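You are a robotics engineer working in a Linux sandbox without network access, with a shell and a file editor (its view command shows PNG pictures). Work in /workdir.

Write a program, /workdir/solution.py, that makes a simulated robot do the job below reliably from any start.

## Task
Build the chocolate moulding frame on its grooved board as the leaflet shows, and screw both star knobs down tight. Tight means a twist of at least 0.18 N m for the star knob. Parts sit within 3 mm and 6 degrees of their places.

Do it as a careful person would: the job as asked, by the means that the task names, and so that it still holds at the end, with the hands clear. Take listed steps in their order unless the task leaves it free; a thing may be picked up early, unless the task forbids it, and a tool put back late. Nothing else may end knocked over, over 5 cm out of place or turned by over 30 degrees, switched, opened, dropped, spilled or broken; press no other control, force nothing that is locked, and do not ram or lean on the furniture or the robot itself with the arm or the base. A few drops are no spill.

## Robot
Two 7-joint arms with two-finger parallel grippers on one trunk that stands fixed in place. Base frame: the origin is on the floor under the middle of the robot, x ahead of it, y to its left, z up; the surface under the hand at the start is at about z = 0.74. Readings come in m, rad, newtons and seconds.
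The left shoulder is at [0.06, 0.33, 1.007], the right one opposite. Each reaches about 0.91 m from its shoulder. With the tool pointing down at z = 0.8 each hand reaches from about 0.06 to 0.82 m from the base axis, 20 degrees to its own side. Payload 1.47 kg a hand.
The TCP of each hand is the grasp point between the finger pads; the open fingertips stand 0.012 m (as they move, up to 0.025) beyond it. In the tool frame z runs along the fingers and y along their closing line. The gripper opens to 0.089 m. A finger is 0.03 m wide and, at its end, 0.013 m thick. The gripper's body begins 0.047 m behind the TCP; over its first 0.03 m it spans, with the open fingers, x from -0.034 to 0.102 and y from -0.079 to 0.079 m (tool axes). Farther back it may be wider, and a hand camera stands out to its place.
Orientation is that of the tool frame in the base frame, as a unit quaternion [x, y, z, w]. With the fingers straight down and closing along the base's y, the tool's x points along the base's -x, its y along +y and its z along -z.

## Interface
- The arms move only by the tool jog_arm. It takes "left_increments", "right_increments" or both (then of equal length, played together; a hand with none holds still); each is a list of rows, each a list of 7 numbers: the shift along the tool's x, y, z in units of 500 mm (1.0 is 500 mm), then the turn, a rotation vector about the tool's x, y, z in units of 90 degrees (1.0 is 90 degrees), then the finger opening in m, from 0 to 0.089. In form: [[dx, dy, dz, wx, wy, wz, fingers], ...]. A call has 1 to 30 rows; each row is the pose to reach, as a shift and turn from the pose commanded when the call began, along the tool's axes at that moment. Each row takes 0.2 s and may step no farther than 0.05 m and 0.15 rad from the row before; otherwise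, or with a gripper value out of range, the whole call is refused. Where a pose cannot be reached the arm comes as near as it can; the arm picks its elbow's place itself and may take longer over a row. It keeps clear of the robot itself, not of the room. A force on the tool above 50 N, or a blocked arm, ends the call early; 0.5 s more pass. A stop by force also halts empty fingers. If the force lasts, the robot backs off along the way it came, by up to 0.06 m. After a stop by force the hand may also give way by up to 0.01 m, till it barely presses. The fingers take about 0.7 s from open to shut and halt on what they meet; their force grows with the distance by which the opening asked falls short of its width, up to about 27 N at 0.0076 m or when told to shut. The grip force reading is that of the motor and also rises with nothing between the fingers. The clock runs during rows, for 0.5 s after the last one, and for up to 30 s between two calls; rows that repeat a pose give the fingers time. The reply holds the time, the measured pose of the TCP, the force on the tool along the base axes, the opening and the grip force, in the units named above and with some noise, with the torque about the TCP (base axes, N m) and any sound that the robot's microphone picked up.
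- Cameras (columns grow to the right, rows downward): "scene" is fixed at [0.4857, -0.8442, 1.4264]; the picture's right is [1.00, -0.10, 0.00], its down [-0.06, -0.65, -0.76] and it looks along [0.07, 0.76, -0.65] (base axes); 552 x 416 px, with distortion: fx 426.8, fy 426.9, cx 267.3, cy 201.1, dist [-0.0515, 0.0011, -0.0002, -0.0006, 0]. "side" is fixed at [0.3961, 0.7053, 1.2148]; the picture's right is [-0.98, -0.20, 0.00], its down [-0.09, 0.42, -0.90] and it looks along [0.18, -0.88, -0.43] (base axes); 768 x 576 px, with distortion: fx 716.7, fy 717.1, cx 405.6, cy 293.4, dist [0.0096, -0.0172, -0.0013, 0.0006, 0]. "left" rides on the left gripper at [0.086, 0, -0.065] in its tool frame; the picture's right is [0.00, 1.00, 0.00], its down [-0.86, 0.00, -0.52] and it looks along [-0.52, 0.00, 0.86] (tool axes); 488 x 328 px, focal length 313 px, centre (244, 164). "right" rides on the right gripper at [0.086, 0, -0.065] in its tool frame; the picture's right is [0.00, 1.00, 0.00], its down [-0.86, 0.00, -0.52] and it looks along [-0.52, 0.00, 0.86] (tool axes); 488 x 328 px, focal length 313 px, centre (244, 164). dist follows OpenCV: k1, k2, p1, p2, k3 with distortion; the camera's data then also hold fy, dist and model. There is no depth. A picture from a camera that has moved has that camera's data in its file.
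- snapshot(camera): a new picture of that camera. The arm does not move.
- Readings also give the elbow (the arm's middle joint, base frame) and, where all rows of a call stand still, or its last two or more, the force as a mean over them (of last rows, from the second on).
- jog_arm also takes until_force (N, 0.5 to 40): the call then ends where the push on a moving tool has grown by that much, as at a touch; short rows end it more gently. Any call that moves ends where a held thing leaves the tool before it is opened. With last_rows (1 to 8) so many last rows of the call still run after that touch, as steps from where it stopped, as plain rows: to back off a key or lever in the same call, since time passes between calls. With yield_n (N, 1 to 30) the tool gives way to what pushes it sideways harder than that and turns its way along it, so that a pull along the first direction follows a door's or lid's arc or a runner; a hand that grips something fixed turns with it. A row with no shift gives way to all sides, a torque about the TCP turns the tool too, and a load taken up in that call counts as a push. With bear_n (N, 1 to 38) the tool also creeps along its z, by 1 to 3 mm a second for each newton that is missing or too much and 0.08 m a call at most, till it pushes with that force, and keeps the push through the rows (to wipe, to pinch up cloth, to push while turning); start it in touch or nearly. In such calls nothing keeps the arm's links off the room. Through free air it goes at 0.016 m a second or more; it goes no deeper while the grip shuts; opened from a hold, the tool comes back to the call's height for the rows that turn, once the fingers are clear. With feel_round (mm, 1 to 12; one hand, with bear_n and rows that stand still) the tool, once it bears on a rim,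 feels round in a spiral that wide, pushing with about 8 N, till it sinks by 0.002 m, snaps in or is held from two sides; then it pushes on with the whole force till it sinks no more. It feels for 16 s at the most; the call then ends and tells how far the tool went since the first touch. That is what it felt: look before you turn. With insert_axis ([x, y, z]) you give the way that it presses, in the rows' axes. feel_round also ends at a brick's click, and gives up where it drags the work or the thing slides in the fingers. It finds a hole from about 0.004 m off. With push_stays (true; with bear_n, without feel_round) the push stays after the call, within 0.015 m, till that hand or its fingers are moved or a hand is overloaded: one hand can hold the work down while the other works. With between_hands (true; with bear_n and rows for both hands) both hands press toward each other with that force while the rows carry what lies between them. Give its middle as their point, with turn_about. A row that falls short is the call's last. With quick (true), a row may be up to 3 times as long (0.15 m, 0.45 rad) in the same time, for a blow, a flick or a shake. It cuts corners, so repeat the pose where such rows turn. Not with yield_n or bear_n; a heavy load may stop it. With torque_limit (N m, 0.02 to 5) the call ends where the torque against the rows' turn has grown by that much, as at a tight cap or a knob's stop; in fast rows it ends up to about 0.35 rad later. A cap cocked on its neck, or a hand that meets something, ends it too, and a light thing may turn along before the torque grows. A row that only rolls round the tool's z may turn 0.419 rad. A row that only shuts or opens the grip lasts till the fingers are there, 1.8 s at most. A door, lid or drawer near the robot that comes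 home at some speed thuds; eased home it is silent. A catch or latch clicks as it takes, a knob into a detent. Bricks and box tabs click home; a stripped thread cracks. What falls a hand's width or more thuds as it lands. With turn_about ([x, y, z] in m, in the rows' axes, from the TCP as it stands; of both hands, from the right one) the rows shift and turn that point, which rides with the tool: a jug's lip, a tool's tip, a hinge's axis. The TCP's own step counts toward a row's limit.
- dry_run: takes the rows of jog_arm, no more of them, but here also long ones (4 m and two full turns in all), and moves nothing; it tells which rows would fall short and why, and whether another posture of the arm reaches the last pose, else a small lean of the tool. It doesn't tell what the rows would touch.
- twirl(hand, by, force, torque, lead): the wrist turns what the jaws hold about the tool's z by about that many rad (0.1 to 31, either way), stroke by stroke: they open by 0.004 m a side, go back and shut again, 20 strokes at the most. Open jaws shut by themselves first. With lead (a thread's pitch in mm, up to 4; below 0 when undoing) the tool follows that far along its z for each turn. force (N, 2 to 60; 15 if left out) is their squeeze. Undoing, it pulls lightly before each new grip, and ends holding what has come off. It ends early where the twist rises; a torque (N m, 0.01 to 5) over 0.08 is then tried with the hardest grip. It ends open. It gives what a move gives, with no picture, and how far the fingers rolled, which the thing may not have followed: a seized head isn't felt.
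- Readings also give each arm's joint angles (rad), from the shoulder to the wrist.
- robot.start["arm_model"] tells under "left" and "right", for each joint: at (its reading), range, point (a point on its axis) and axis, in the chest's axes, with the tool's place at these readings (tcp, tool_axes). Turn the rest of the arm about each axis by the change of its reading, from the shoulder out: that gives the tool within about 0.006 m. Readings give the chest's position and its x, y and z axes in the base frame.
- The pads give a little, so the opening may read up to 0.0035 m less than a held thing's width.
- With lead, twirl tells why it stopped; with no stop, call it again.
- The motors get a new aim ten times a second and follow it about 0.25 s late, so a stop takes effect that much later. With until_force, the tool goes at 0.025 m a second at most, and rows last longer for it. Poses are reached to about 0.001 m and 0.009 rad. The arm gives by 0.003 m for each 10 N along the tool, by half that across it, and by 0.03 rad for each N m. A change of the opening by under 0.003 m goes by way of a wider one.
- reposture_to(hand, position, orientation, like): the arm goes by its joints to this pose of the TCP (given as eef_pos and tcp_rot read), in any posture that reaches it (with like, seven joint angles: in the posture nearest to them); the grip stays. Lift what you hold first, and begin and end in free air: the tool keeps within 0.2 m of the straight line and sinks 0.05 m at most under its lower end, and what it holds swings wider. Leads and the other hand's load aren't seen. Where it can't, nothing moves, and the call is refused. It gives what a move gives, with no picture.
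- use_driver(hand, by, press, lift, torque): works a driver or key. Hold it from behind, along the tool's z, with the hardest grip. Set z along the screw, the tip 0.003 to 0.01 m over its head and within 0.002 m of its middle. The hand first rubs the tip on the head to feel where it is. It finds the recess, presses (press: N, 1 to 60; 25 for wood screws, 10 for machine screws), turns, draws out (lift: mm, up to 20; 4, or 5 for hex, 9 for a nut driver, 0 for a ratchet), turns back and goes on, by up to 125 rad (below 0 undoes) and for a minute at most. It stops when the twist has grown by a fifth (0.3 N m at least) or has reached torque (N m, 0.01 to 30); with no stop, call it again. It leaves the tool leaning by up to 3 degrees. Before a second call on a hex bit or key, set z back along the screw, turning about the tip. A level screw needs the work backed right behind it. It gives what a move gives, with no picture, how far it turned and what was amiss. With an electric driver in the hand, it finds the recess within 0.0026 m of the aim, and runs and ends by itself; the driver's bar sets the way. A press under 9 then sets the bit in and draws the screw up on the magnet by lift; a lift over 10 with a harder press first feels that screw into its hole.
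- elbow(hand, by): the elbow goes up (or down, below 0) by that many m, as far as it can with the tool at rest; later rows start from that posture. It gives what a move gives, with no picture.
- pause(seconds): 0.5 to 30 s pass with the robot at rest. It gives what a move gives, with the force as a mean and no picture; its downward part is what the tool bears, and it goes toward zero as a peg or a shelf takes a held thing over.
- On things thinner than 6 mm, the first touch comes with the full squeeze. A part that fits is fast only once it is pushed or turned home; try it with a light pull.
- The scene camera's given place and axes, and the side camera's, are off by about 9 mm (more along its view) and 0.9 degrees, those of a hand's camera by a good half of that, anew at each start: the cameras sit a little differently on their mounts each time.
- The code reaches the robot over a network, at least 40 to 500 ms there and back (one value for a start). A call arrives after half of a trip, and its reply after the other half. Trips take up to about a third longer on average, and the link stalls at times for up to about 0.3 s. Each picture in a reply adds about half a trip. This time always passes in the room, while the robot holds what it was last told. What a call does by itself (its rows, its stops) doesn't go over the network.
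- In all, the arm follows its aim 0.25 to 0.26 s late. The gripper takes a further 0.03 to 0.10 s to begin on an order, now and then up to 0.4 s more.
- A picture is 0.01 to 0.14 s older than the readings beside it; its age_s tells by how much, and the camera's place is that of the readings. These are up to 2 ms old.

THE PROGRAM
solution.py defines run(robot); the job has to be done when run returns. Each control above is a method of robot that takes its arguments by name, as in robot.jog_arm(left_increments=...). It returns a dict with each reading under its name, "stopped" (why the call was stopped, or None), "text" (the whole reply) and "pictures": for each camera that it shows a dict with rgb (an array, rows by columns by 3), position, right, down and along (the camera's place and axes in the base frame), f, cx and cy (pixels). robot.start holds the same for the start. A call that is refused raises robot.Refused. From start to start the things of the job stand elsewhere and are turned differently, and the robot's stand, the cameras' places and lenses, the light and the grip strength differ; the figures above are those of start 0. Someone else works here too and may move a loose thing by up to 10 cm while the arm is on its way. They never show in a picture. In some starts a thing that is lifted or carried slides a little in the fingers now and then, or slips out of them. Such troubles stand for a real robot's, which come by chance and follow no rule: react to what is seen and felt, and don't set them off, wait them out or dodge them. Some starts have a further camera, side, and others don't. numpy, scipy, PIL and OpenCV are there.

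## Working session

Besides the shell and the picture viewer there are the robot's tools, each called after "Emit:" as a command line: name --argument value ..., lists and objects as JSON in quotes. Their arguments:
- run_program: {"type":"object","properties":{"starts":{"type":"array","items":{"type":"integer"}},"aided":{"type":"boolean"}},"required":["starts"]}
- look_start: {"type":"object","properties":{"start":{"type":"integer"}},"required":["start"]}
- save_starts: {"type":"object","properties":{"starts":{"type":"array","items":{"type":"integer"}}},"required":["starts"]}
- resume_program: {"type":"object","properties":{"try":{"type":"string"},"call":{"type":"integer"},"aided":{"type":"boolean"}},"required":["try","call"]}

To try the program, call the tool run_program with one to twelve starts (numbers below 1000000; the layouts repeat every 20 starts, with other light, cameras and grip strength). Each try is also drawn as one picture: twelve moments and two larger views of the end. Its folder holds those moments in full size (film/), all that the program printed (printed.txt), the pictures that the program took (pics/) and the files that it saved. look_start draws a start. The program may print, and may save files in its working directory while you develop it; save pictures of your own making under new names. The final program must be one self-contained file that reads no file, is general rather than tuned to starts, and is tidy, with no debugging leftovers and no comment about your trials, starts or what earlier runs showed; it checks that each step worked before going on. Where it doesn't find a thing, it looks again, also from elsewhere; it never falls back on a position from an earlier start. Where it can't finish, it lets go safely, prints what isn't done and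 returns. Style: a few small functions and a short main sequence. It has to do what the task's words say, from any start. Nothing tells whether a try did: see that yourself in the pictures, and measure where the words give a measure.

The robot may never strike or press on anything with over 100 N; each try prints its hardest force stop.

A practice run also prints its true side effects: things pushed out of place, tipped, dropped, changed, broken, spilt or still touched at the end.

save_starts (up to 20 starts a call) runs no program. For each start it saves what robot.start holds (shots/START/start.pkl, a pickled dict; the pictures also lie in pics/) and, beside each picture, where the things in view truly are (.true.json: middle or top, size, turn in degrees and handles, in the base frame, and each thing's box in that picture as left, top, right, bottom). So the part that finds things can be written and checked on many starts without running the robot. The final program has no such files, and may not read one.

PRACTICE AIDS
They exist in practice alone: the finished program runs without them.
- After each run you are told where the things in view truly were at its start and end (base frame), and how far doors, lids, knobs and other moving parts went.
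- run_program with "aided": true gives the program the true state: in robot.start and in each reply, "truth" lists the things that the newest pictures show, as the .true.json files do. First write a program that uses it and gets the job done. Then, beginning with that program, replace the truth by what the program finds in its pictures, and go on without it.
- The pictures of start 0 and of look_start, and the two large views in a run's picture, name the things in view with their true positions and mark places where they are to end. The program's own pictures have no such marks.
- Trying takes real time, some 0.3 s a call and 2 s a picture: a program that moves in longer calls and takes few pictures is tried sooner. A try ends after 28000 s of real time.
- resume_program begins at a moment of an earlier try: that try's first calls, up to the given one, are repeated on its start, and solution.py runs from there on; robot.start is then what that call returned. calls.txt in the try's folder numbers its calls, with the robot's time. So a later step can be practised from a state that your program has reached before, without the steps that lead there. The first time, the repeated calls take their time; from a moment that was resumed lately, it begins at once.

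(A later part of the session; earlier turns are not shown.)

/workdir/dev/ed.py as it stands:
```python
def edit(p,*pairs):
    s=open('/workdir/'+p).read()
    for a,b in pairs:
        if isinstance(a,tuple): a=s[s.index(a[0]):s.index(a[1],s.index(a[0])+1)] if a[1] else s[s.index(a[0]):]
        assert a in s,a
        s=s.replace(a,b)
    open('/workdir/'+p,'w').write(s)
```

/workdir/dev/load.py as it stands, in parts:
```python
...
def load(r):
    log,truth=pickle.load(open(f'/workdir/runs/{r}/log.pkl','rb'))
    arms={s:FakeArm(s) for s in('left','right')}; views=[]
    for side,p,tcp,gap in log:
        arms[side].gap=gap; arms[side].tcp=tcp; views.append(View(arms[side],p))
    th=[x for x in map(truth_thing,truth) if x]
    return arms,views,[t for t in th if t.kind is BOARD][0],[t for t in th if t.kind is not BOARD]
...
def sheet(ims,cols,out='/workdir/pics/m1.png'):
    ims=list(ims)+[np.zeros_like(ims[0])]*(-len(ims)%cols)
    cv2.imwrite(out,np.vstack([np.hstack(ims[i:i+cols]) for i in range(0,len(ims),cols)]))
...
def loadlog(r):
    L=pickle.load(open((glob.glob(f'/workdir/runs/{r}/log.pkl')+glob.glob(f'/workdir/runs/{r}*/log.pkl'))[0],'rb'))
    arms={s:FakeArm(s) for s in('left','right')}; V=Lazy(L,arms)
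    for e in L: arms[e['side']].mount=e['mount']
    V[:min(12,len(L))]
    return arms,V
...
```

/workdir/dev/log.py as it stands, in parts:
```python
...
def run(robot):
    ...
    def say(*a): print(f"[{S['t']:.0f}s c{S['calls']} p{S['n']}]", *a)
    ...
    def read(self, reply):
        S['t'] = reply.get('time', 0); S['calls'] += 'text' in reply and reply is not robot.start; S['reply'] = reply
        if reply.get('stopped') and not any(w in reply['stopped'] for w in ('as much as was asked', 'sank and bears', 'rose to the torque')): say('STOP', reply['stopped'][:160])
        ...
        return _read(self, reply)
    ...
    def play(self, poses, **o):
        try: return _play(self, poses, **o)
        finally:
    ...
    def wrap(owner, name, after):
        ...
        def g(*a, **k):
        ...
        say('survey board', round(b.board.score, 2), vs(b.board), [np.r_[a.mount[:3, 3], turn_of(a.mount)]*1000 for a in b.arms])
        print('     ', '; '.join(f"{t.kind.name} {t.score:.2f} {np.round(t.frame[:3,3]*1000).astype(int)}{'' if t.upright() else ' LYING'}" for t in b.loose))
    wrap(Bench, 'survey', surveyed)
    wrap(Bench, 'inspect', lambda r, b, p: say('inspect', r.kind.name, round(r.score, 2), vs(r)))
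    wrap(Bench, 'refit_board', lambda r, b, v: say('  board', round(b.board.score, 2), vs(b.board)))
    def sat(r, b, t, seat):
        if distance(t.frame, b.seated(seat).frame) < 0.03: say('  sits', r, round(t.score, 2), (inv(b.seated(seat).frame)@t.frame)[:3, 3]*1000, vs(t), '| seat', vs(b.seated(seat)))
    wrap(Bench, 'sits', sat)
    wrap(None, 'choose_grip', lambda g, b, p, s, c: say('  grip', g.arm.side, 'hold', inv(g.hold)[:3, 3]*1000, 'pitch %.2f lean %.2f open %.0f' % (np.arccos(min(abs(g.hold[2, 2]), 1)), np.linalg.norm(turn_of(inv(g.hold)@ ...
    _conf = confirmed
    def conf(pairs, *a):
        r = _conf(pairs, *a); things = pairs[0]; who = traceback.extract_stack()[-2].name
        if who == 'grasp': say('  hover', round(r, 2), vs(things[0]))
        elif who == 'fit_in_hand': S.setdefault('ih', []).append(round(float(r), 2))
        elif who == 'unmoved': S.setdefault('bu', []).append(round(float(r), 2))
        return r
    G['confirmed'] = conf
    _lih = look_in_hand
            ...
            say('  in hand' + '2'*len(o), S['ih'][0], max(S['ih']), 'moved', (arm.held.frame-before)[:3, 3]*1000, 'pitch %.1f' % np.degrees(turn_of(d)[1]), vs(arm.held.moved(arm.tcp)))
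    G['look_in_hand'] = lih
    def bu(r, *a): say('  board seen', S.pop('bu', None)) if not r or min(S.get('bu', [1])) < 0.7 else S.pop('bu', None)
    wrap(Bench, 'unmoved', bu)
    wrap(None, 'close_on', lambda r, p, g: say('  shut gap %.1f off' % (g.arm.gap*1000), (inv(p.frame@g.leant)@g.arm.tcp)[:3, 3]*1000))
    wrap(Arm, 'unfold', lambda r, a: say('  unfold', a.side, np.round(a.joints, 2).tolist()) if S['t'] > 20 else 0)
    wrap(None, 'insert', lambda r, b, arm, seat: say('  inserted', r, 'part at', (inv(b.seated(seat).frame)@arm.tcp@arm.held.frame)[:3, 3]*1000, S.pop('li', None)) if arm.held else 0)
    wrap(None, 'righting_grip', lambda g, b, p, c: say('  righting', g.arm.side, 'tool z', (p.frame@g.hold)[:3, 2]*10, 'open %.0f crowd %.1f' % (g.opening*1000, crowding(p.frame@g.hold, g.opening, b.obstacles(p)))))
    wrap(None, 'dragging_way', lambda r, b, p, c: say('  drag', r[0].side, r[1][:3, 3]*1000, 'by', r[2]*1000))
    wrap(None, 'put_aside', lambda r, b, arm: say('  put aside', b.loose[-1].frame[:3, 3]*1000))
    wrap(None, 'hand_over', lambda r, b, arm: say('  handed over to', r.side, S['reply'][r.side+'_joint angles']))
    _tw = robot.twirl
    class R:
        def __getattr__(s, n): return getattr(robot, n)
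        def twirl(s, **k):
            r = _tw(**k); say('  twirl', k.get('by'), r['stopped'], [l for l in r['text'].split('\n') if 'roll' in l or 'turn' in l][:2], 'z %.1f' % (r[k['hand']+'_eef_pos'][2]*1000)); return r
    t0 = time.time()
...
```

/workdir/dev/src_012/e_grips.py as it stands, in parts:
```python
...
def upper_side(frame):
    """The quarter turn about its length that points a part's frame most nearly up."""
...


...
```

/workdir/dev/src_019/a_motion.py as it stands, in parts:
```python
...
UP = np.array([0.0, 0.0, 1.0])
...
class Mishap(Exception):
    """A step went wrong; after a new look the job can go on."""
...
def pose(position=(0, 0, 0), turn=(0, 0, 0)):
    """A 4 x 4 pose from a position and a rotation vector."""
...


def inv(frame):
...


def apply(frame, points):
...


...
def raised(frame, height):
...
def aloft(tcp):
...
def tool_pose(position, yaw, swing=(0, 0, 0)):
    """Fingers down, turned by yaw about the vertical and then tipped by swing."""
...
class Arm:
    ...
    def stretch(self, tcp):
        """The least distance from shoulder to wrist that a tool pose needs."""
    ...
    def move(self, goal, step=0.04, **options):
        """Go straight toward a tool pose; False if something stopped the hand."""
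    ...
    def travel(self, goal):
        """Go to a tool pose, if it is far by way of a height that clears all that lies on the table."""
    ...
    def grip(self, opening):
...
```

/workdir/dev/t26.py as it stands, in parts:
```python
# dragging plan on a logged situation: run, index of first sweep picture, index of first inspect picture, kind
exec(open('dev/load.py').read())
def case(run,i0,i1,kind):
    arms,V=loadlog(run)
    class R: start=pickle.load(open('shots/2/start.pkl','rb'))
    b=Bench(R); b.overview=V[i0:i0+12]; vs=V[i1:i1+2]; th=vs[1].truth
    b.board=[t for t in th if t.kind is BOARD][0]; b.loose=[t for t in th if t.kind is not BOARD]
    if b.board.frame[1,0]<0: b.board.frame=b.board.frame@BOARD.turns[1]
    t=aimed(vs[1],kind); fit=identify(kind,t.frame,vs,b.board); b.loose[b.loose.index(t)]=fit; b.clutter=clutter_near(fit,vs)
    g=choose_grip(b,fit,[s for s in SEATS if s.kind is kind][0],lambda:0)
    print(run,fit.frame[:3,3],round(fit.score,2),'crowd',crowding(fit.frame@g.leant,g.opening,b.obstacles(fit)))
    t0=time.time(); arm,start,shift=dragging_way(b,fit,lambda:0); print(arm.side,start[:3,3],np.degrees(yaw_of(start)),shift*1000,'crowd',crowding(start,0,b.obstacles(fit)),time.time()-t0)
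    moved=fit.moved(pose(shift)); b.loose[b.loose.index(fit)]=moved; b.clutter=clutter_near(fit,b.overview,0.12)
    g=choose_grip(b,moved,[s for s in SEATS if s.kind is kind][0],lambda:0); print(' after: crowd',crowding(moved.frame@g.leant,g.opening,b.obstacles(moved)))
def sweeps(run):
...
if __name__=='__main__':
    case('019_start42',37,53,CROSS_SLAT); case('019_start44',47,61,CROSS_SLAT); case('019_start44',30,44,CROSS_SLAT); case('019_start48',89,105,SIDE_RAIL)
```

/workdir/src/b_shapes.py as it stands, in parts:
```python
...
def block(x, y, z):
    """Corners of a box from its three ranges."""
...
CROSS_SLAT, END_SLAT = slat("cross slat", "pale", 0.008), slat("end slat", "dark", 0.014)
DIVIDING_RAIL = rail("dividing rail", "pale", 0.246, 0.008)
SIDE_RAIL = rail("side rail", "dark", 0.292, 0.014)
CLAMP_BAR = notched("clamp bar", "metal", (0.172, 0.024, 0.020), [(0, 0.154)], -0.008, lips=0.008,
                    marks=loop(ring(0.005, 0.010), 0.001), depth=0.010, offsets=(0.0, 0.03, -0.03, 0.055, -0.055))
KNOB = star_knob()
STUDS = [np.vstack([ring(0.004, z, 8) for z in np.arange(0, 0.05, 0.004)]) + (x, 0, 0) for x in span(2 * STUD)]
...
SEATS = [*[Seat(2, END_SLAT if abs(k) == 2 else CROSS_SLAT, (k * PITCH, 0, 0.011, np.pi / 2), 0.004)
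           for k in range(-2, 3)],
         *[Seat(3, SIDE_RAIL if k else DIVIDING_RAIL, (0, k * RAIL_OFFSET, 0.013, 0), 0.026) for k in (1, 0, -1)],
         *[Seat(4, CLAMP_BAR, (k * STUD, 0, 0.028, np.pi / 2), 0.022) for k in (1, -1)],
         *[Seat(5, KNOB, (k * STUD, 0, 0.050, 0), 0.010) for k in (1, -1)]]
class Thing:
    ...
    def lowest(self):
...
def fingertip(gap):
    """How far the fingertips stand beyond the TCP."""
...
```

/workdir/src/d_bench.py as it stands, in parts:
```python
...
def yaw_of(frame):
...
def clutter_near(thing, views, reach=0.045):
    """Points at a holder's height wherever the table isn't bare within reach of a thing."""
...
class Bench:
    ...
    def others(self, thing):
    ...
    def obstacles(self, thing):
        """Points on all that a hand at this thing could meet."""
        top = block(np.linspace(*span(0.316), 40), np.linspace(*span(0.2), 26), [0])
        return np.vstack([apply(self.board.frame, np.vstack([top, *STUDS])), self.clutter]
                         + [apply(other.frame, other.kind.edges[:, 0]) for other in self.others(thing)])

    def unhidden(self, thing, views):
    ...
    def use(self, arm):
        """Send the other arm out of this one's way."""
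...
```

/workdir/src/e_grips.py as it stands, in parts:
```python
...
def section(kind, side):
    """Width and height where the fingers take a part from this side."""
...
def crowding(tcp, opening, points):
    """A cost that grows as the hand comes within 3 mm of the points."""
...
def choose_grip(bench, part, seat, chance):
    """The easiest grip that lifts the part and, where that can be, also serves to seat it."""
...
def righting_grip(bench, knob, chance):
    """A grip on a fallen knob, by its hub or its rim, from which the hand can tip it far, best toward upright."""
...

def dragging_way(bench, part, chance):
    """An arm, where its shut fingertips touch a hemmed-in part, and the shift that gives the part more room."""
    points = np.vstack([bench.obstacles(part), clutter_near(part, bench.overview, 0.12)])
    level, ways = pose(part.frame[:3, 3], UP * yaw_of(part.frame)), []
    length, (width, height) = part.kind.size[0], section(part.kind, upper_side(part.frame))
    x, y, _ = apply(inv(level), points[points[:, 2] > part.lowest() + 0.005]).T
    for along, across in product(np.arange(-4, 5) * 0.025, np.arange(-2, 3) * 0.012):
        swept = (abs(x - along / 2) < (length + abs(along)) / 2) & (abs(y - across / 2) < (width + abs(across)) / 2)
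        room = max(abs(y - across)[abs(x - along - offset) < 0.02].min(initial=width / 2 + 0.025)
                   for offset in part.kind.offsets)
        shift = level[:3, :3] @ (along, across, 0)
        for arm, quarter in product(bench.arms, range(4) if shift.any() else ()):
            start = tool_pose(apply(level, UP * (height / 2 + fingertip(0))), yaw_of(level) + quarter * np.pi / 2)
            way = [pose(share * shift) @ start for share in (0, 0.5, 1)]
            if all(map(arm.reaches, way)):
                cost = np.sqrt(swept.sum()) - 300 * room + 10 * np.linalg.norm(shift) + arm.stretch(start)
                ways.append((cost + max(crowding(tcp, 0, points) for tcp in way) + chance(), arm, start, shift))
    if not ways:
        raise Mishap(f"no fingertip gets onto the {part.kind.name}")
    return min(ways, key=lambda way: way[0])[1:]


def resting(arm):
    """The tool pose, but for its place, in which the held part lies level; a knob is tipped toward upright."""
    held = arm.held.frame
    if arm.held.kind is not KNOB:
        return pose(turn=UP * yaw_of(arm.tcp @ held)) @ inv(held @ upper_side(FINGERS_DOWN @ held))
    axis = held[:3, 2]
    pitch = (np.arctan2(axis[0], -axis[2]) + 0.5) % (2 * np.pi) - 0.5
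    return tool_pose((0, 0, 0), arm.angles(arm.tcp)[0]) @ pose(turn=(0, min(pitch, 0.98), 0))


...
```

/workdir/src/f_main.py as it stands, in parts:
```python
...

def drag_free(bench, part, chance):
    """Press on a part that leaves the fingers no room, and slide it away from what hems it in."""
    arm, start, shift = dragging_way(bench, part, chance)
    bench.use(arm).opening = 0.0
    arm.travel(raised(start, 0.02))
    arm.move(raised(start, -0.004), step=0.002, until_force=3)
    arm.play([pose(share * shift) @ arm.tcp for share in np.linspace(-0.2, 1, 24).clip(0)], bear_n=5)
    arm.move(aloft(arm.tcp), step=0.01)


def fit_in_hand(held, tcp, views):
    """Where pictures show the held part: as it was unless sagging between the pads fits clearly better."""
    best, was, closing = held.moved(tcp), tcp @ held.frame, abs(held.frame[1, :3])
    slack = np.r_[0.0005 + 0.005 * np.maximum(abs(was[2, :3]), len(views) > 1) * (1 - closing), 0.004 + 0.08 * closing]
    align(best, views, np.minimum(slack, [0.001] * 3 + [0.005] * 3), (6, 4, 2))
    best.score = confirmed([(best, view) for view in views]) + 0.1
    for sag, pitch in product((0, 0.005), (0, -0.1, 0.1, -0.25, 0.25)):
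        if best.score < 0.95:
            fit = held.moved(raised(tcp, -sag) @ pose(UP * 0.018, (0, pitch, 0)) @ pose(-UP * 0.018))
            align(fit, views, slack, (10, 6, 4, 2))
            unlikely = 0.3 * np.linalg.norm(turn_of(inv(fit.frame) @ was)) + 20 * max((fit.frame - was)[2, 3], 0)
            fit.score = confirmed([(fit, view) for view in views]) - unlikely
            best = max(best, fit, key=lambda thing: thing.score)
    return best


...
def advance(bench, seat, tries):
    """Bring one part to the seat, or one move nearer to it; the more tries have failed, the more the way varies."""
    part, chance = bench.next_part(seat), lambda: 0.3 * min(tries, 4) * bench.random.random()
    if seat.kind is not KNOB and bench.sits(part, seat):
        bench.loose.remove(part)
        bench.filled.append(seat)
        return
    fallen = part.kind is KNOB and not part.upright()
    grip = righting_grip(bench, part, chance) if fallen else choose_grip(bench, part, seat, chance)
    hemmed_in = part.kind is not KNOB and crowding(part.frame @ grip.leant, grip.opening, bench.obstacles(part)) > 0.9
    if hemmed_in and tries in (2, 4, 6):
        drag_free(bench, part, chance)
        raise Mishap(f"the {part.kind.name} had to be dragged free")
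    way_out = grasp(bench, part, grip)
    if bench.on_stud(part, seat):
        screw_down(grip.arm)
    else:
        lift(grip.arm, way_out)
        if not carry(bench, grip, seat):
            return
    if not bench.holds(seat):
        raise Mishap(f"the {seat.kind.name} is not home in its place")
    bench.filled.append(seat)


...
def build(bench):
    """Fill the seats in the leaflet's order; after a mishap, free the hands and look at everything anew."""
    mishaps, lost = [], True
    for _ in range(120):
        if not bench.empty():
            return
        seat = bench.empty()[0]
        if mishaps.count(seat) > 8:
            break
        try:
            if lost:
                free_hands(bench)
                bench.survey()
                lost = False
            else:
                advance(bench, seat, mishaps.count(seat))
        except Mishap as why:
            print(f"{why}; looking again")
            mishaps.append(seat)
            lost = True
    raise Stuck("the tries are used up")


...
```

```bash
cd /workdir; for d in runs/022_start*; do echo "== $d"; grep "looking again\|STOP\|put aside\|Stopped\|built\|SABOT\|Traceback\|Error\|handed\|stays\|  drag\|in hand2" $d/printed.txt | grep -v "rose to the torque\|let go; look" | sed -E 's/; looking again//; s/ c[0-9]+ p/ p/; s/handed over to (left|right).*/handed \1/; s/ err\[.*//' | cut -c1-110 | uniq -c | sed -E 's/^ +1 //; s/^ +//'; done
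```

```text
== runs/022_start41
SABOTAGED cross slat gap 0 [([0.535, 0.004, 0.755], 32), ([0.557, 0.183, 0.762], 0), ([0.555, 0.103, 0.762], 0
[426s p54] STOP stopped in row 7 (left hand): the held thing left the tool; the commanded pose is now the meas
the cross slat slipped out of the fingers
[588s p75]   in hand2 0.94 0.94 moved [0. 0. 0.] pitch 0.0
[621s p75]   handed left
SABOTAGED dividing rail mid 0.31 [([0.654, -0.18, 0.753], 35)]
the dividing rail has been moved
[1020s p136]   drag right [ 653.4 -179.9  794.8] by [   1.2 -100.     0. ]
the dividing rail had to be dragged free
the right hand met something on its way
[1200s p169]   drag right [ 655.8 -179.8  790.4] by [   1.6 -100.     0. ]
the dividing rail had to be dragged free
the side rail won't go into its place
[1392s p188]   put aside [ 562.2 -368.9  752.6]
[1540s p213]   put aside [ 651.9 -504.7  754.1]
[1580s p216]   put aside [415.7  61.1 753.9]
[1643s p221]   in hand2 0.95 0.95 moved [0. 0. 0.] pitch 0.0
[1678s p221]   handed left
[1693s p221]   put aside [461.1 100.  755.2]
the fingers didn't get hold of the dividing rail
[2072s p268]   drag right [ 658.7 -204.9  774.7] by [  0.4 -75.    0. ]
the dividing rail had to be dragged free
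[2215s p287]   in hand2 0.98 0.98 moved [0. 0. 0.] pitch 0.0
[2240s p287]   handed left
the fingers didn't get hold of the side rail
[2437s p315]   in hand2 0.52 0.71 moved [-0.8  0.   2.6] pitch 2.0
[2461s p315]   handed left
SABOTAGED clamp bar mid 0.3 [([0.504, -0.518, 0.75], 0), ([0.577, -0.398, 0.75], 180)]
[2684s p345]   in hand2 0.56 0.59 moved [0. 0. 0.] pitch 0.0
[2719s p345]   handed left
[2752s p347]   in hand2 0.35 0.59 moved [ 0.  0. -1.] pitch -4.4
[2787s p347]   handed right
SABOTAGED star knob mid 0.73 [([0.762, -0.412, 0.752], 0), ([0.501, -0.139, 0.781], 64)]
the star knob is not where it was seen
the star knob has been moved
2 the star knob is not where it was seen
the fingers didn't get hold of the star knob
2 the star knob is not where it was seen
the fingers didn't get hold of the star knob
Stopped: the tries are used up. Not done: star knob, star knob
== runs/022_start45
SABOTAGED cross slat gap 0 [([0.617, 0.084, 0.744], 90)]
the right hand met something on its way
[593s p85]   drag left [616.8  84.2 773.4] by [50.3 10.7  0. ]
the cross slat had to be dragged free
[805s p108]   in hand2 0.97 0.97 moved [0. 0. 0.] pitch 0.0
[830s p108]   handed right
SABOTAGED side rail high 0 [([0.74, -0.094, 0.76], 0), ([0.854, 0.059, 0.753], 0)]
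SABOTAGED clamp bar gap 0 [([0.577, -0.274, 0.75], 0), ([0.56, -0.396, 0.75], 0)]
SABOTAGED star knob mid 0.42 [([0.748, -0.387, 0.752], 0), ([0.762, -0.131, 0.756], 180)]
[1782s p224]   put aside [ 588.2 -317.3  761.1]
[1846s p227]   put aside [ 544.3 -302.7  755. ]
the star knob is not where it was seen
[2002s p250]   put aside [ 616.  -313.9  754.4]
[2048s p253]   put aside [ 615.2 -315.3  752.1]
The frame is built and both star knobs are tight.
== runs/022_start51
SABOTAGED cross slat beside 0 [([0.509, -0.052, 0.783], 0)]
SABOTAGED dividing rail high 0 [([0.711, -0.046, 0.76], 90)]
[752s p105]   in hand2 0.96 0.96 moved [0. 0. 0.] pitch 0.0
[798s p105]   handed left
SABOTAGED clamp bar mid 0.54 [([0.493, 0.06, 0.796], 0), ([0.514, -0.251, 0.75], 0)]
the fingers didn't get hold of the clamp bar
[1185s p159]   drag right [ 513.5 -250.7  780.3] by [  0.3 -24.    0. ]
the clamp bar had to be dragged free
SABOTAGED star knob high 0 [([0.722, -0.349, 0.752], 0), ([0.548, -0.466, 0.752], 0)]
The frame is built and both star knobs are tight.
== runs/022_start52
SABOTAGED end slat gap 0 [([0.542, 0.238, 0.762], 0), ([0.541, 0.1, 0.766], 7)]
SABOTAGED side rail high 0 [([0.818, -0.126, 0.753], 0)]
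SABOTAGED clamp bar mid 0.25 [([0.562, -0.318, 0.75], 180), ([0.747, -0.358, 0.75], 0)]
[955s p136]   in hand2 0.49 0.49 moved [0. 0. 0.] pitch 0.0
[989s p136]   handed left
[1020s p138]   in hand2 0.67 0.68 moved [0. 0. 0.] pitch 0.0
[1055s p138]   handed right
SABOTAGED star knob high 0 [([0.495, -0.324, 0.753], 63), ([0.439, -0.292, 0.752], 0)]
[1557s p180]   put aside [ 578.8 -304.7  752.2]
The frame is built and both star knobs are tight.
== runs/022_start53
SABOTAGED end slat high 0 [([0.49, 0.256, 0.762], 0), ([0.491, 0.175, 0.762], 0)]
SABOTAGED side rail low 0 [([0.665, -0.106, 0.76], 0), ([0.748, -0.115, 0.76], 0)]
SABOTAGED clamp bar high 0 [([0.576, -0.339, 0.75], 0), ([0.451, -0.382, 0.75], 0)]
[918s p140] STOP stopped in row 7 (right hand): the held thing left the tool; the commanded pose is now the me
the clamp bar slipped out of the fingers
SABOTAGED star knob mid 0.6 [([0.562, -0.093, 0.807], 64), ([0.754, -0.302, 0.752], 0)]
[1284s p196]   put aside [ 489.8 -304.6  751.4]
The frame is built and both star knobs are tight.
== runs/022_start55
SABOTAGED end slat gap 0 [([0.481, 0.162, 0.747], 90)]
the fingers didn't get hold of the end slat
[578s p96]   drag left [481.5 161.7 779. ] by [74.9  4.7  0. ]
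the end slat had to be dragged free
[760s p121]   in hand2 0.92 0.92 moved [0. 0. 0.] pitch 0.0
[781s p121]   handed right
SABOTAGED side rail gap 0 [([0.588, -0.014, 0.753], 0)]
SABOTAGED clamp bar gap 0 [([0.473, 0.112, 0.796], 0), ([0.473, -0.204, 0.75], 0)]
the clamp bar won't go into its place
[1343s p194]   put aside [ 616.  -233.1  752. ]
SABOTAGED star knob mid 0.4 [([0.645, -0.079, 0.756], 0), ([0.485, -0.333, 0.752], 0)]
The frame is built and both star knobs are tight.
== runs/022_start56
SABOTAGED cross slat gap 0 [([0.482, 0.243, 0.762], 0), ([0.475, 0.051, 0.755], 35)]
the cross slat is not where it was seen
[454s p73]   drag left [474.8  51.1 794.6] by [75. -0.  0.]
the cross slat had to be dragged free
the cross slat is not where it was seen
[730s p109]   drag left [475.3  51.5 795.6] by [75.   0.5  0. ]
the cross slat had to be dragged free
the fingers didn't get hold of the cross slat
[974s p146]   drag right [475.5  51.6 795.3] by [75.   0.4  0. ]
the cross slat had to be dragged free
2 the right hand met something on its way
Stopped: the tries are used up. Not done: cross slat, cross slat, end slat, side rail, dividing rail, side rai
== runs/022_start57
SABOTAGED cross slat beside 0 [([0.555, -0.241, 0.783], 0), ([0.66, 0.206, 0.762], 0), ([0.653, 0.126, 0.762],
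the cross slat slipped out of the fingers
SABOTAGED side rail gap 0 [([0.697, -0.165, 0.753], 0), ([0.832, -0.156, 0.76], 0)]
the clamp bar has been moved
SABOTAGED clamp bar gap 0 [([0.563, -0.036, 0.796], 0), ([0.576, -0.354, 0.75], 0)]
SABOTAGED star knob low 0 [([0.688, -0.359, 0.755], 90), ([0.553, -0.541, 0.752], 0)]
[1278s p213]   put aside [ 561.  -384.3  752.8]
The frame is built and both star knobs are tight.
== runs/022_start58
SABOTAGED cross slat high 0 [([0.485, 0.098, 0.762], 0), ([0.499, 0.257, 0.762], 0), ([0.644, 0.15, 0.755], 0)
SABOTAGED side rail high 0 [([0.781, -0.082, 0.747], 90)]
[716s p108]   put aside [ 615.  -321.5  751.3]
[775s p113]   in hand2 0.27 0.73 moved [0.3 0.  6.6] pitch 4.7
[798s p113]   handed left
SABOTAGED clamp bar low 0 [([0.492, -0.303, 0.752], 90), ([0.595, -0.455, 0.75], 0)]
the fingers didn't get hold of the clamp bar
[1022s p161]   drag right [ 491.7 -303.2  788.7] by [  2.4 -23.9   0. ]
the clamp bar had to be dragged free
[1128s p182] STOP stopped in row 7 (right hand): the held thing left the tool; the commanded pose is now the m
the clamp bar slipped out of the fingers
[1239s p205]   in hand2 0.25 0.44 moved [0. 0. 0.] pitch 0.0
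the clamp bar sits askew in the fingers
[1261s p205]   put aside [624.9 127.9 754.9]
[1393s p228]   in hand2 0.65 0.65 moved [0. 0. 0.] pitch 0.0
[1440s p228]   handed right
SABOTAGED star knob high 0 [([0.677, -0.433, 0.752], 0), ([0.473, -0.311, 0.753], 64)]
5 the fingers didn't get hold of the star knob
[2306s p368]   put aside [ 670.4 -251.6  753.6]
[2347s p371]   put aside [ 671.2 -250.3  752. ]
The frame is built and both star knobs are tight.
== runs/022_start59
the end slat is not home in its place
SABOTAGED cross slat beside 0 [([0.56, -0.283, 0.783], 0), ([0.741, 0.074, 0.755], 0), ([0.52, 0.1, 0.762], 0)
8 the fingers didn't get hold of the cross slat
Stopped: the tries are used up. Not done: end slat, cross slat, cross slat, cross slat, end slat, side rail, d
== runs/022_start62
SABOTAGED end slat gap 0 [([0.482, 0.058, 0.755], 0)]
SABOTAGED side rail gap 0 [([0.601, -0.12, 0.747], 90), ([0.729, -0.134, 0.76], 0)]
the fingers didn't get hold of the side rail
[868s p133]   in hand2 0.72 0.74 moved [0. 0. 0.] pitch 0.0
[914s p133]   handed left
SABOTAGED clamp bar gap 0 [([0.457, -0.31, 0.75], 0), ([0.464, -0.448, 0.75], 0)]
SABOTAGED star knob high 0 [([0.481, 0.007, 0.818], 0), ([0.66, -0.429, 0.755], 90)]
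[1773s p215]   put aside [ 469.2 -350.3  752. ]
The frame is built and both star knobs are tight.
== runs/022_start68
the end slat slipped out of the fingers
SABOTAGED dividing rail mid 0.4 [([0.488, 0.012, 0.753], 40)]
the dividing rail won't go into its place
[827s p99]   put aside [542.  270.9 761.7]
SABOTAGED clamp bar mid 0.54 [([0.332, -0.019, 0.796], 0), ([0.475, -0.293, 0.75], 0)]
the clamp bar slipped out of the fingers
[1268s p158] STOP stopped in row 2 (right hand): the held thing left the tool; the commanded pose is now the m
the right hand met something on its way
[1396s p177]   in hand2 0.6 0.61 moved [0. 0. 0.] pitch 0.0
[1430s p177]   handed left
[1455s p179]   in hand2 0.76 0.76 moved [0. 0. 0.] pitch 0.0
[1505s p179]   handed right
SABOTAGED star knob high 0 [([0.508, -0.218, 0.752], 180), ([0.635, -0.22, 0.752], 0)]
[1756s p207]   put aside [ 362.9 -195.3  759.3]
[1800s p210]   put aside [ 364.1 -188.3  754.5]
the star knob is not where it was seen
[1953s p233]   put aside [ 517.6 -140.9  754.4]
[2011s p236]   put aside [ 446.6 -187.9  755. ]
[2058s p239]   put aside [ 514.5 -141.6  752.6]
The frame is built and both star knobs are tight.
```

```bash
cd /workdir; grep -h "in hand2" runs/022_start*/printed.txt | cut -c1-150; echo; for s in 41 55 68; do echo == $s; grep -B8 "won't go" runs/022_start$s/printed.txt | cut -c1-170; done
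```

```text
[588s c247 p75]   in hand2 0.94 0.94 moved [0. 0. 0.] pitch 0.0 err[-1.2  0.9  0.2] yaw-0.2 tilt44.9/45.0
[1643s c737 p221]   in hand2 0.95 0.95 moved [0. 0. 0.] pitch 0.0 err[ 0.7  0.5 -0.7] yaw0.2 tilt44.8/44.0
[2215s c991 p287]   in hand2 0.98 0.98 moved [0. 0. 0.] pitch 0.0 err[-0.5  0.8 -0.3] yaw0.2 tilt44.8/45.0
[2437s c1094 p315]   in hand2 0.52 0.71 moved [-0.8  0.   2.6] pitch 2.0 err[ 0.3  0.8 -1. ] yaw-1.2 tilt44.6/49.0
[2684s c1208 p345]   in hand2 0.56 0.59 moved [0. 0. 0.] pitch 0.0 err[-1.7 -0.2  0.5] yaw-0.0 tilt135.1/135.0
[2752s c1232 p347]   in hand2 0.35 0.59 moved [ 0.  0. -1.] pitch -4.4 err[-1.8 -1.   0.9] yaw-2.9 tilt45.1/45.0
[805s c344 p108]   in hand2 0.97 0.97 moved [0. 0. 0.] pitch 0.0 err[-0.1  0.2  0.6] yaw-0.3 tilt45.0/45.0
[752s c362 p105]   in hand2 0.96 0.96 moved [0. 0. 0.] pitch 0.0 err[-0.7  0.1 -0.5] yaw0.1 tilt44.7/45.0
[955s c467 p136]   in hand2 0.49 0.49 moved [0. 0. 0.] pitch 0.0 err[ 0.4 -0.1  0.3] yaw0.1 tilt135.0/135.0
[1020s c492 p138]   in hand2 0.67 0.68 moved [0. 0. 0.] pitch 0.0 err[-0.8 -0.4  0.3] yaw-0.0 tilt45.0/45.0
[760s c380 p121]   in hand2 0.92 0.92 moved [0. 0. 0.] pitch 0.0 err[ 0.2  0.8 -0. ] yaw-0.3 tilt45.2/46.0
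[775s c428 p113]   in hand2 0.27 0.73 moved [0.3 0.  6.6] pitch 4.7 err[-0.3 -1.1  0.5] yaw0.1 tilt44.9/45.0
[1239s c699 p205]   in hand2 0.25 0.44 moved [0. 0. 0.] pitch 0.0 err[-0.7 -0.6 -1.1] yaw-0.1 tilt45.0/43.0
[1393s c779 p228]   in hand2 0.65 0.65 moved [0. 0. 0.] pitch 0.0 err[ 0.3 -0.1  0.7] yaw-0.0 tilt44.9/45.0
[868s c440 p133]   in hand2 0.72 0.74 moved [0. 0. 0.] pitch 0.0 err[ 1.  -0.2  0.2] yaw-0.0 tilt45.1/44.0
[1396s c686 p177]   in hand2 0.6 0.61 moved [0. 0. 0.] pitch 0.0 err[-0.2  0.5 -0.7] yaw-0.3 tilt135.0/136.0
[1455s c709 p179]   in hand2 0.76 0.76 moved [0. 0. 0.] pitch 0.0 err[-0.3  0.3  0.2] yaw-0.9 tilt44.8/45.0

== 41
      side rail 0.90 [ 491 -164  802]; side rail 0.84 [ 803 -217  746] LYING; dividing rail 0.87 [ 659 -204  743] LYING; clamp bar 0.91 [ 571 -426  751]; clamp bar 0.88 [
[1301s c575 p185] inspect side rail 0.92 err[-0.3 -0.5 -0.6] yaw0.3 tilt7.3/7.0
[1301s c575 p185]   sits False 0.92 [  9.8 -15.4  21.1] err[-0.3 -0.5 -0.6] yaw0.3 tilt7.3/7.0 | seat err[-10.2  14.9 -21.8] yaw19.1 tilt0.1/7.0
[1301s c575 p185]   grip right hold [-24.8   0.   36.3] pitch 0.30 lean 0.00 open 27
[1315s c578 p186]   hover 0.93 err[-0.3 -0.6 -0.6] yaw0.3 tilt7.3/7.0
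[1324s c583 p186]   shut gap 13.9 off [-0.6 -0.1  1.1]
[1330s c587 p187]   in hand 0.65 0.69 moved [0. 0. 0.] pitch 0.0 err[-0.   0.1 -0.5] yaw-0.1 tilt0.1/1.0
[1333s c589 p188]   in hand 0.68 0.69 moved [0. 0. 0.] pitch 0.0 err[-1.2  0.1 -0.5] yaw-0.7 tilt0.3/1.0
the side rail won't go into its place; looking again
== 55
[1235s c640 p189] survey board 0.7 err[-0.   0.5  0.2] yaw0.1 tilt0.1/0.0 [array([ 0.3,  5.6,  8.8, -3.8, -1.5,  3.9]), array([ 1.2, -6.8, -1.7,  3. ,  1.1,  2.4])]
      clamp bar 0.92 [ 472 -204  750]; star knob 0.98 [ 765 -210  752]; star knob 0.97 [ 484 -334  752]
[1264s c648 p191] inspect clamp bar 0.93 err[-0.7  0.2 -0.2] yaw0.4 tilt0.7/0.0
[1264s c648 p191]   grip right hold [ 0. -0. 25.] pitch 0.00 lean 0.36 open 35
[1278s c651 p192]   hover 0.97 err[-1.1  0.1 -0.2] yaw0.4 tilt0.7/0.0
[1287s c657 p192]   shut gap 26.7 off [ 0.7  0.7 -0.3]
[1292s c661 p193]   in hand 0.57 0.9 moved [-0.6  0.  -0.1] pitch -5.1 err[-1.1  2.  -0.3] yaw0.2 tilt5.1/21.0
[1295s c663 p194]   in hand 0.73 0.89 moved [0. 0. 0.] pitch 0.0 err[-1.1  1.4 -0.5] yaw2.2 tilt0.2/22.0
the clamp bar won't go into its place; looking again
== 68
[727s c352 p94]   unfold left [-0.22, 0.03, -0.04, 1.86, 0.0, 1.26, -0.99]
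[739s c357 p95]   unfold left [-0.5, 0.03, 0.25, 1.86, -0.01, 1.26, -0.98]
[743s c359 p96] inspect dividing rail 0.87 err[ 0.6 -0.  -0.8] yaw-0.1 tilt39.6/40.0
[743s c359 p96]   grip left hold [-75.4   0.   51.9] pitch 0.30 lean 0.30 open 19
[754s c362 p97]   hover 0.88 err[ 0.5  0.4 -0.6] yaw-0.0 tilt39.6/40.0
[763s c367 p97]   shut gap 8.0 off [-1.  -0.4 -1.4]
[769s c372 p98]   in hand 0.49 0.77 moved [ 8.3  0.  13.8] pitch 11.3 err[  4.1   0.3 -18.1] yaw0.3 tilt11.5/0.0
[774s c375 p99]   in hand 0.28 0.81 moved [-1.2  0.  -2.2] pitch 2.6 err[  1.    0.2 -15.2] yaw0.3 tilt2.7/12.0
the dividing rail won't go into its place; looking again
```

```bash
cd /workdir; export OMP_NUM_THREADS=1 OPENBLAS_NUM_THREADS=1; cat > dev/show.py <<'E'
# show.py run:index ... -> pics/m1.png (index = p number in printed.txt, 1-based)
exec(open('dev/load.py').read())
ims=[]; cache={}
for a in sys.argv[1:]:
    r,i=a.split(':')
    if r not in cache: cache={r:pickle.load(open(glob.glob(f'runs/{r}*/log.pkl')[0],'rb'))}
    im=cv2.imdecode(cache[r][int(i)-1]['rgb'],1)[...,::-1].copy(); cv2.putText(im,a,(4,16),0,0.5,(255,255,255),1); ims.append(im)
sheet(ims,3)
E
grep -n "inspect\|righting\|didn't\|not where" runs/022_start58/printed.txt | tail -24 | cut -c1-140; python3 dev/show.py 022_start56:72 022_start56:73 022_start56:183 022_start59:165 022_start59:166 022_start41:523 022_start41:524 022_start58:272 022_start58:273
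```

```text
184:[1348s c759 p225] inspect clamp bar 0.89 err[ 0.6  0.7 -0.3] yaw-0.7 tilt89.6/90.0
203:[1506s c828 p234] inspect clamp bar 0.94 err[ 0.1  0.7 -0.2] yaw-0.3 tilt0.2/0.0
213:[1569s c863 p241] inspect star knob 0.78 err[-0.6 -0.1 -0. ] yaw0.1 tilt0.0/0.0
227:[1689s c933 p262] inspect star knob 0.85 err[-0.1  0.7 -0.4] yaw-0.3 tilt63.6/64.0
228:[1689s c933 p262]   righting right tool z [ 1.1  2.2 -9.7] open 42 crowd 3.7
230:the fingers didn't get hold of the star knob; looking again
240:[1808s c1005 p283] inspect star knob 0.81 err[-0.   0.8 -0.6] yaw-1.1 tilt63.6/64.0
241:[1808s c1005 p283]   righting right tool z [ 2.1  4.3 -8.8] open 42 crowd 3.4
243:the fingers didn't get hold of the star knob; looking again
252:[1915s c1071 p304] inspect star knob 0.79 err[-0.2  0.5  0.1] yaw-1.5 tilt63.6/64.0
253:[1915s c1071 p304]   righting right tool z [ 1.1  2.2 -9.7] open 42 crowd 3.2
255:the fingers didn't get hold of the star knob; looking again
265:[2030s c1138 p325] inspect star knob 0.77 err[-0.   0.4  0.4] yaw-1.9 tilt63.6/64.0
266:[2030s c1138 p325]   righting right tool z [ 1.1  2.2 -9.7] open 42 crowd 3.7
268:the fingers didn't get hold of the star knob; looking again
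279:[2148s c1207 p346] inspect star knob 0.78 err[0.  0.7 0. ] yaw-0.4 tilt63.6/64.0
280:[2148s c1207 p346]   righting right tool z [-1.8  0.9 -9.8] open 42 crowd 3.2
282:the fingers didn't get hold of the star knob; looking again
293:[2270s c1282 p367] inspect star knob 0.79 err[-0.2  0.7 -0.6] yaw-0.0 tilt63.6/64.0
294:[2270s c1282 p367]   righting right tool z [ 0.4  5.1 -8.6] open 42 crowd 2.3
299:[2316s c1310 p370] inspect star knob 0.83 err[ 0.1 -0.1  0.1] yaw-0.6 tilt63.6/64.0
300:[2316s c1310 p370]   righting right tool z [-0.3 -4.1 -9.1] open 50 crowd 0.0
305:[2357s c1334 p373] inspect star knob 0.96 err[ 0.  -0.3 -0.1] yaw59.4 tilt0.0/0.0
319:[2612s c1386 p380] inspect star knob 0.86 err[-1.   0.5  0.3] yaw59.2 tilt0.0/0.0
```

View /workdir/pics/m1.png

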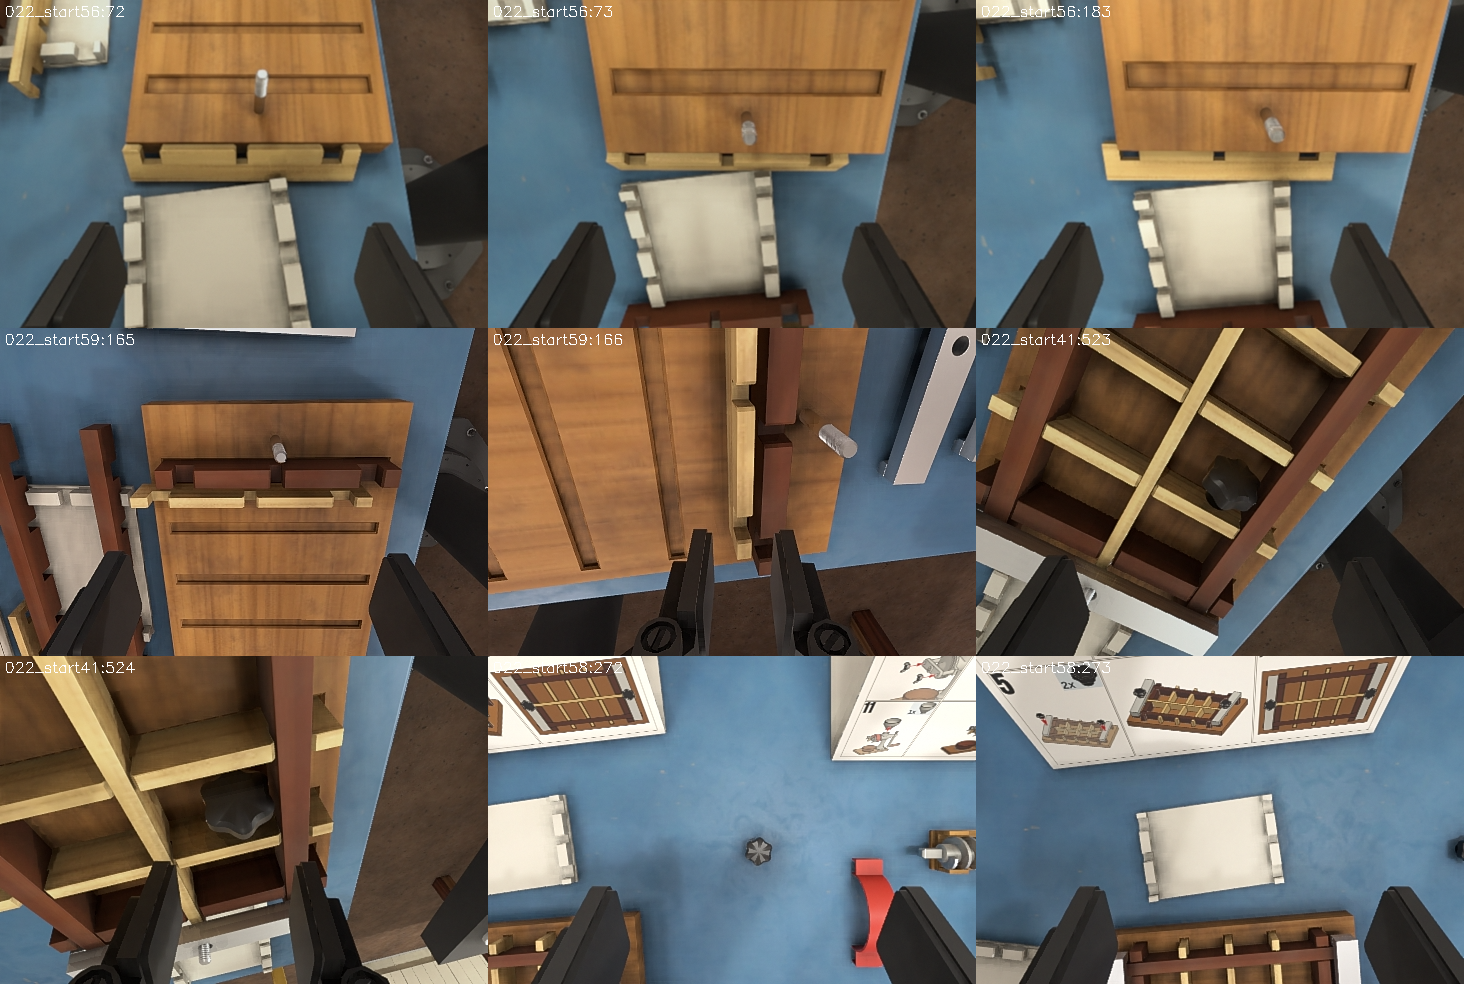

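```bash
cd /workdir; cp -r src dev/src_022; export OMP_NUM_THREADS=1 OPENBLAS_NUM_THREADS=1; cat > /tmp/e.py <<'E'
exec(open('dev/ed.py').read())
edit('src/e_grips.py',
(('def dragging_way(','def resting('),'''def bears_pressing(part):
    """Whether a part lies so that a fingertip on its top takes it along; any other is pushed by its end."""
    side = upper_side(part.frame)
    width, height = section(part.kind, side)
    return part.kind is KNOB or ((part.frame @ side)[2, 2] > 0.99 and width > height)


def touches(part, along, across):
    """Where the shut fingertips may meet a part to shift it, from its middle."""
    length, height = part.kind.size[0], section(part.kind, upper_side(part.frame))[1]
    if bears_pressing(part):
        return [(0, 0, height / 2)] if along or across else []
    if across or not along:
        return []
    return block([-np.sign(along) * (length / 2 + 0.019)], (0, -0.006, 0.006), (0.005 - height / 2, 0.002))


def sliding_way(bench, part, chance):
    """An arm, its first tool pose and the shift that bring a hemmed-in part to where the fingers have more room."""
    points = np.vstack([bench.obstacles(part), clutter_near(part, bench.overview, 0.12)])
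    level, ways = pose(part.frame[:3, 3], UP * yaw_of(part.frame)), []
    length, width = part.kind.size[0], section(part.kind, upper_side(part.frame))[0]
    x, y, _ = apply(inv(level), points[points[:, 2] > part.lowest() + 0.005]).T
    for along, across in product(np.arange(-4, 5) * 0.025, np.arange(-2, 3) * 0.014):
        swept = (abs(x - along / 2) < (length + abs(along)) / 2) & (abs(y - across / 2) < (width + abs(across)) / 2)
        room = max(np.hypot(x - along - offset, y - across).min(initial=width / 2 + 0.03)
                   for offset in part.kind.offsets)
        shift = level[:3, :3] @ (along, across, 0)
        for arm, quarter, touch in product(bench.arms, range(4), touches(part, along, across)):
            start = tool_pose(apply(level, touch + UP * fingertip(0)), yaw_of(level) + quarter * np.pi / 2)
            way = [pose(share * shift) @ start for share in (0, 0.5, 1)]
            if all(map(arm.reaches, way)):
                cost = np.sqrt(swept.sum()) - 300 * room + 10 * np.linalg.norm(shift) + 50 * (abs(touch[1]) + touch[2])
                cost += arm.stretch(start) + max(crowding(tcp, 0, points) for tcp in way)
                ways.append((cost + chance(), arm, start, shift))
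    if not ways:
        raise Mishap(f"no fingertip gets to the {part.kind.name}")
    return min(ways, key=lambda way: way[0])[1:]


'''))
edit('src/d_bench.py',
('''        return np.vstack([apply(self.board.frame, np.vstack([top, *STUDS])), self.clutter]
                         + [apply(other.frame, other.kind.edges[:, 0]) for other in self.others(thing)])
''','''        faces = [apply(other.frame, other.kind.edges[:, 0] * inward)
                 for other in self.others(thing) for inward in ((1, 1, 1), (1, 0.33, 1), (1, 1, 0.33))]
        points = np.vstack([apply(self.board.frame, np.vstack([top, *STUDS])), self.clutter, *faces])
        return points[np.linalg.norm(points - thing.frame[:3, 3], axis=1) < 0.24]
'''))
edit('src/f_main.py',
(('def drag_free(','def fit_in_hand('),'''def slide_free(bench, part, chance):
    """Slide a part that leaves the fingers no room away from what hems it in."""
    arm, start, shift = sliding_way(bench, part, chance)
    bench.use(arm).opening = 0.0
    arm.travel(raised(start, 0.045))
    arm.move(start, step=0.003, until_force=3)
    way = [pose(share * shift + UP * 0.001) @ arm.tcp for share in np.linspace(-0.3, 1, 28).clip(0)]
    arm.play(way, **{"bear_n": 5} if bears_pressing(part) else {"until_force": 8})
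    arm.move(aloft(arm.tcp), step=0.01)


'''),
(('    hemmed_in = ','    way_out = grasp'),'''    if tries and tries % 2 == 0 and crowding(part.frame @ grip.leant, grip.opening, bench.obstacles(part)) > 0.9:
        slide_free(bench, part, chance)
        raise Mishap(f"the {part.kind.name} was hemmed in")
'''),
('mishaps.count(seat) > 8','mishaps.count(seat) > 12'))
edit('dev/log.py',("wrap(None, 'dragging_way', lambda r, b, p, c: say('  drag',","wrap(None, 'sliding_way', lambda r, b, p, c: say('  drag', 'press' if bears_pressing(p) else 'push',"),
("g.opening*1000)))\n    _conf","g.opening*1000), 'crowd %.1f' % crowding(p.frame@g.leant, g.opening, b.obstacles(p))))\n    _conf"))
edit('dev/t26.py',('dragging_way','sliding_way'),("    g=choose_grip(b,fit,[s for s in SEATS if s.kind is kind][0],lambda:0)","    G=lambda p: righting_grip(b,p,lambda:0) if kind is KNOB else choose_grip(b,p,[s for s in SEATS if s.kind is kind][0],lambda:0)\n    g=G(fit)"),
("g=choose_grip(b,moved,[s for s in SEATS if s.kind is kind][0],lambda:0)","g=G(moved)"),
("def case(run,i0,i1,kind):\n    arms,V=loadlog(run)","def case(run,i0,i1,kind):\n    arms,V=loadlog(run)\n    if i0 is None: i0=max(i for i in range(i1) if 'sweep' in V.L[i]['why'])-11"),
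("case('019_start48',89,105,SIDE_RAIL)","case('022_start56',None,71,CROSS_SLAT); case('022_start56',None,181,CROSS_SLAT); case('022_start59',None,163,CROSS_SLAT); case('022_start41',None,134,DIVIDING_RAIL); case('022_start58',None,260,KNOB); case('022_start41',None,521,KNOB); case('022_start51',None,157,CLAMP_BAR)"),
("print(arm.side,","print(' ',bears_pressing(fit),arm.side,"),("start[:3,3],np.deg","(start[:3,3]-UP*.025-fit.frame[:3,3])*1000,np.deg"))
E
python3 /tmp/e.py; awk 'length>120 {print FILENAME": "FNR": "length}' src/*.py; python3 dev/t26.py
```

```text
019_start42 [0.47 0.05 0.74] 0.83 crowd 6.559298411370295
  True left [0. 0. 4.] -7.349431169822941 [ 99.18 -12.79   0.  ] crowd 0.000497451013026929 3.301506996154785
 after: crowd 0.0
019_start44 [0.37 0.16 0.74] 0.9 crowd 6.802700692275687
  True left [0. 0. 4.] -95.72588422667101 [-49.75   4.99   0.  ] crowd 0.0 2.612675428390503
 after: crowd 0.0
019_start44 [0.37 0.15 0.75] 0.9 crowd 1.6498317945390764
  True left [0. 0. 4.] -94.63800592101546 [99.67 -8.09  0.  ] crowd 0.0 3.711156129837036
 after: crowd 0.0
022_start56 [0.47 0.05 0.75] 0.93 crowd 5.0511538524011
  False left [-107.     0.1    2. ] 179.94582401539904 [75.   -0.07  0.  ] crowd 0.605238191515684 4.077294826507568
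 after: crowd 0.0
022_start56 [0.49 0.05 0.74] 0.68 crowd 5.688431231322941
  True left [0. 0. 4.] 179.5952812882064 [75.   -0.53  0.  ] crowd 0.21372717041878808 3.8920891284942627
 after: crowd 0.0
022_start59 [ 0.56 -0.28  0.78] 0.78 crowd 3.933035349904905
  False right [106.95   6.89   2.  ] 0.47724926506984566 [-100.     -0.83    0.  ] crowd 0.0 1.9232103824615479
 after: crowd 0.0
022_start41 [ 0.66 -0.18  0.75] 0.78 crowd 5.28664056814546
  False right [  3.7  142.08   2.  ] 0.929152291051482 [  1.62 -99.99   0.  ] crowd 0.4556072178167436 2.578028917312622
 after: crowd 0.0
022_start58 [ 0.47 -0.31  0.75] 0.85 crowd 2.593644676220643
  True right [ 0.   0.  15.5] -24.675824733826634 [-11.69 -25.44   0.  ] crowd 0.0 2.083138942718506
 after: crowd 0.0
022_start41 [ 0.5  -0.14  0.78] 0.58 crowd 4.719796423451386
  True right [ 0.   0.  15.5] -90.40203961038254 [ -0.1 -14.    0. ] crowd 0.0 4.448773622512817
 after: crowd 4.836206721957857
022_start51 [ 0.51 -0.25  0.75] 0.93 crowd 2.7107988937533425
  True right [0. 0. 6.] 0.7229350602068328 [  0.35 -28.     0.  ] crowd 0.000285041500672864 1.8522639274597168
 after: crowd 0.0
```

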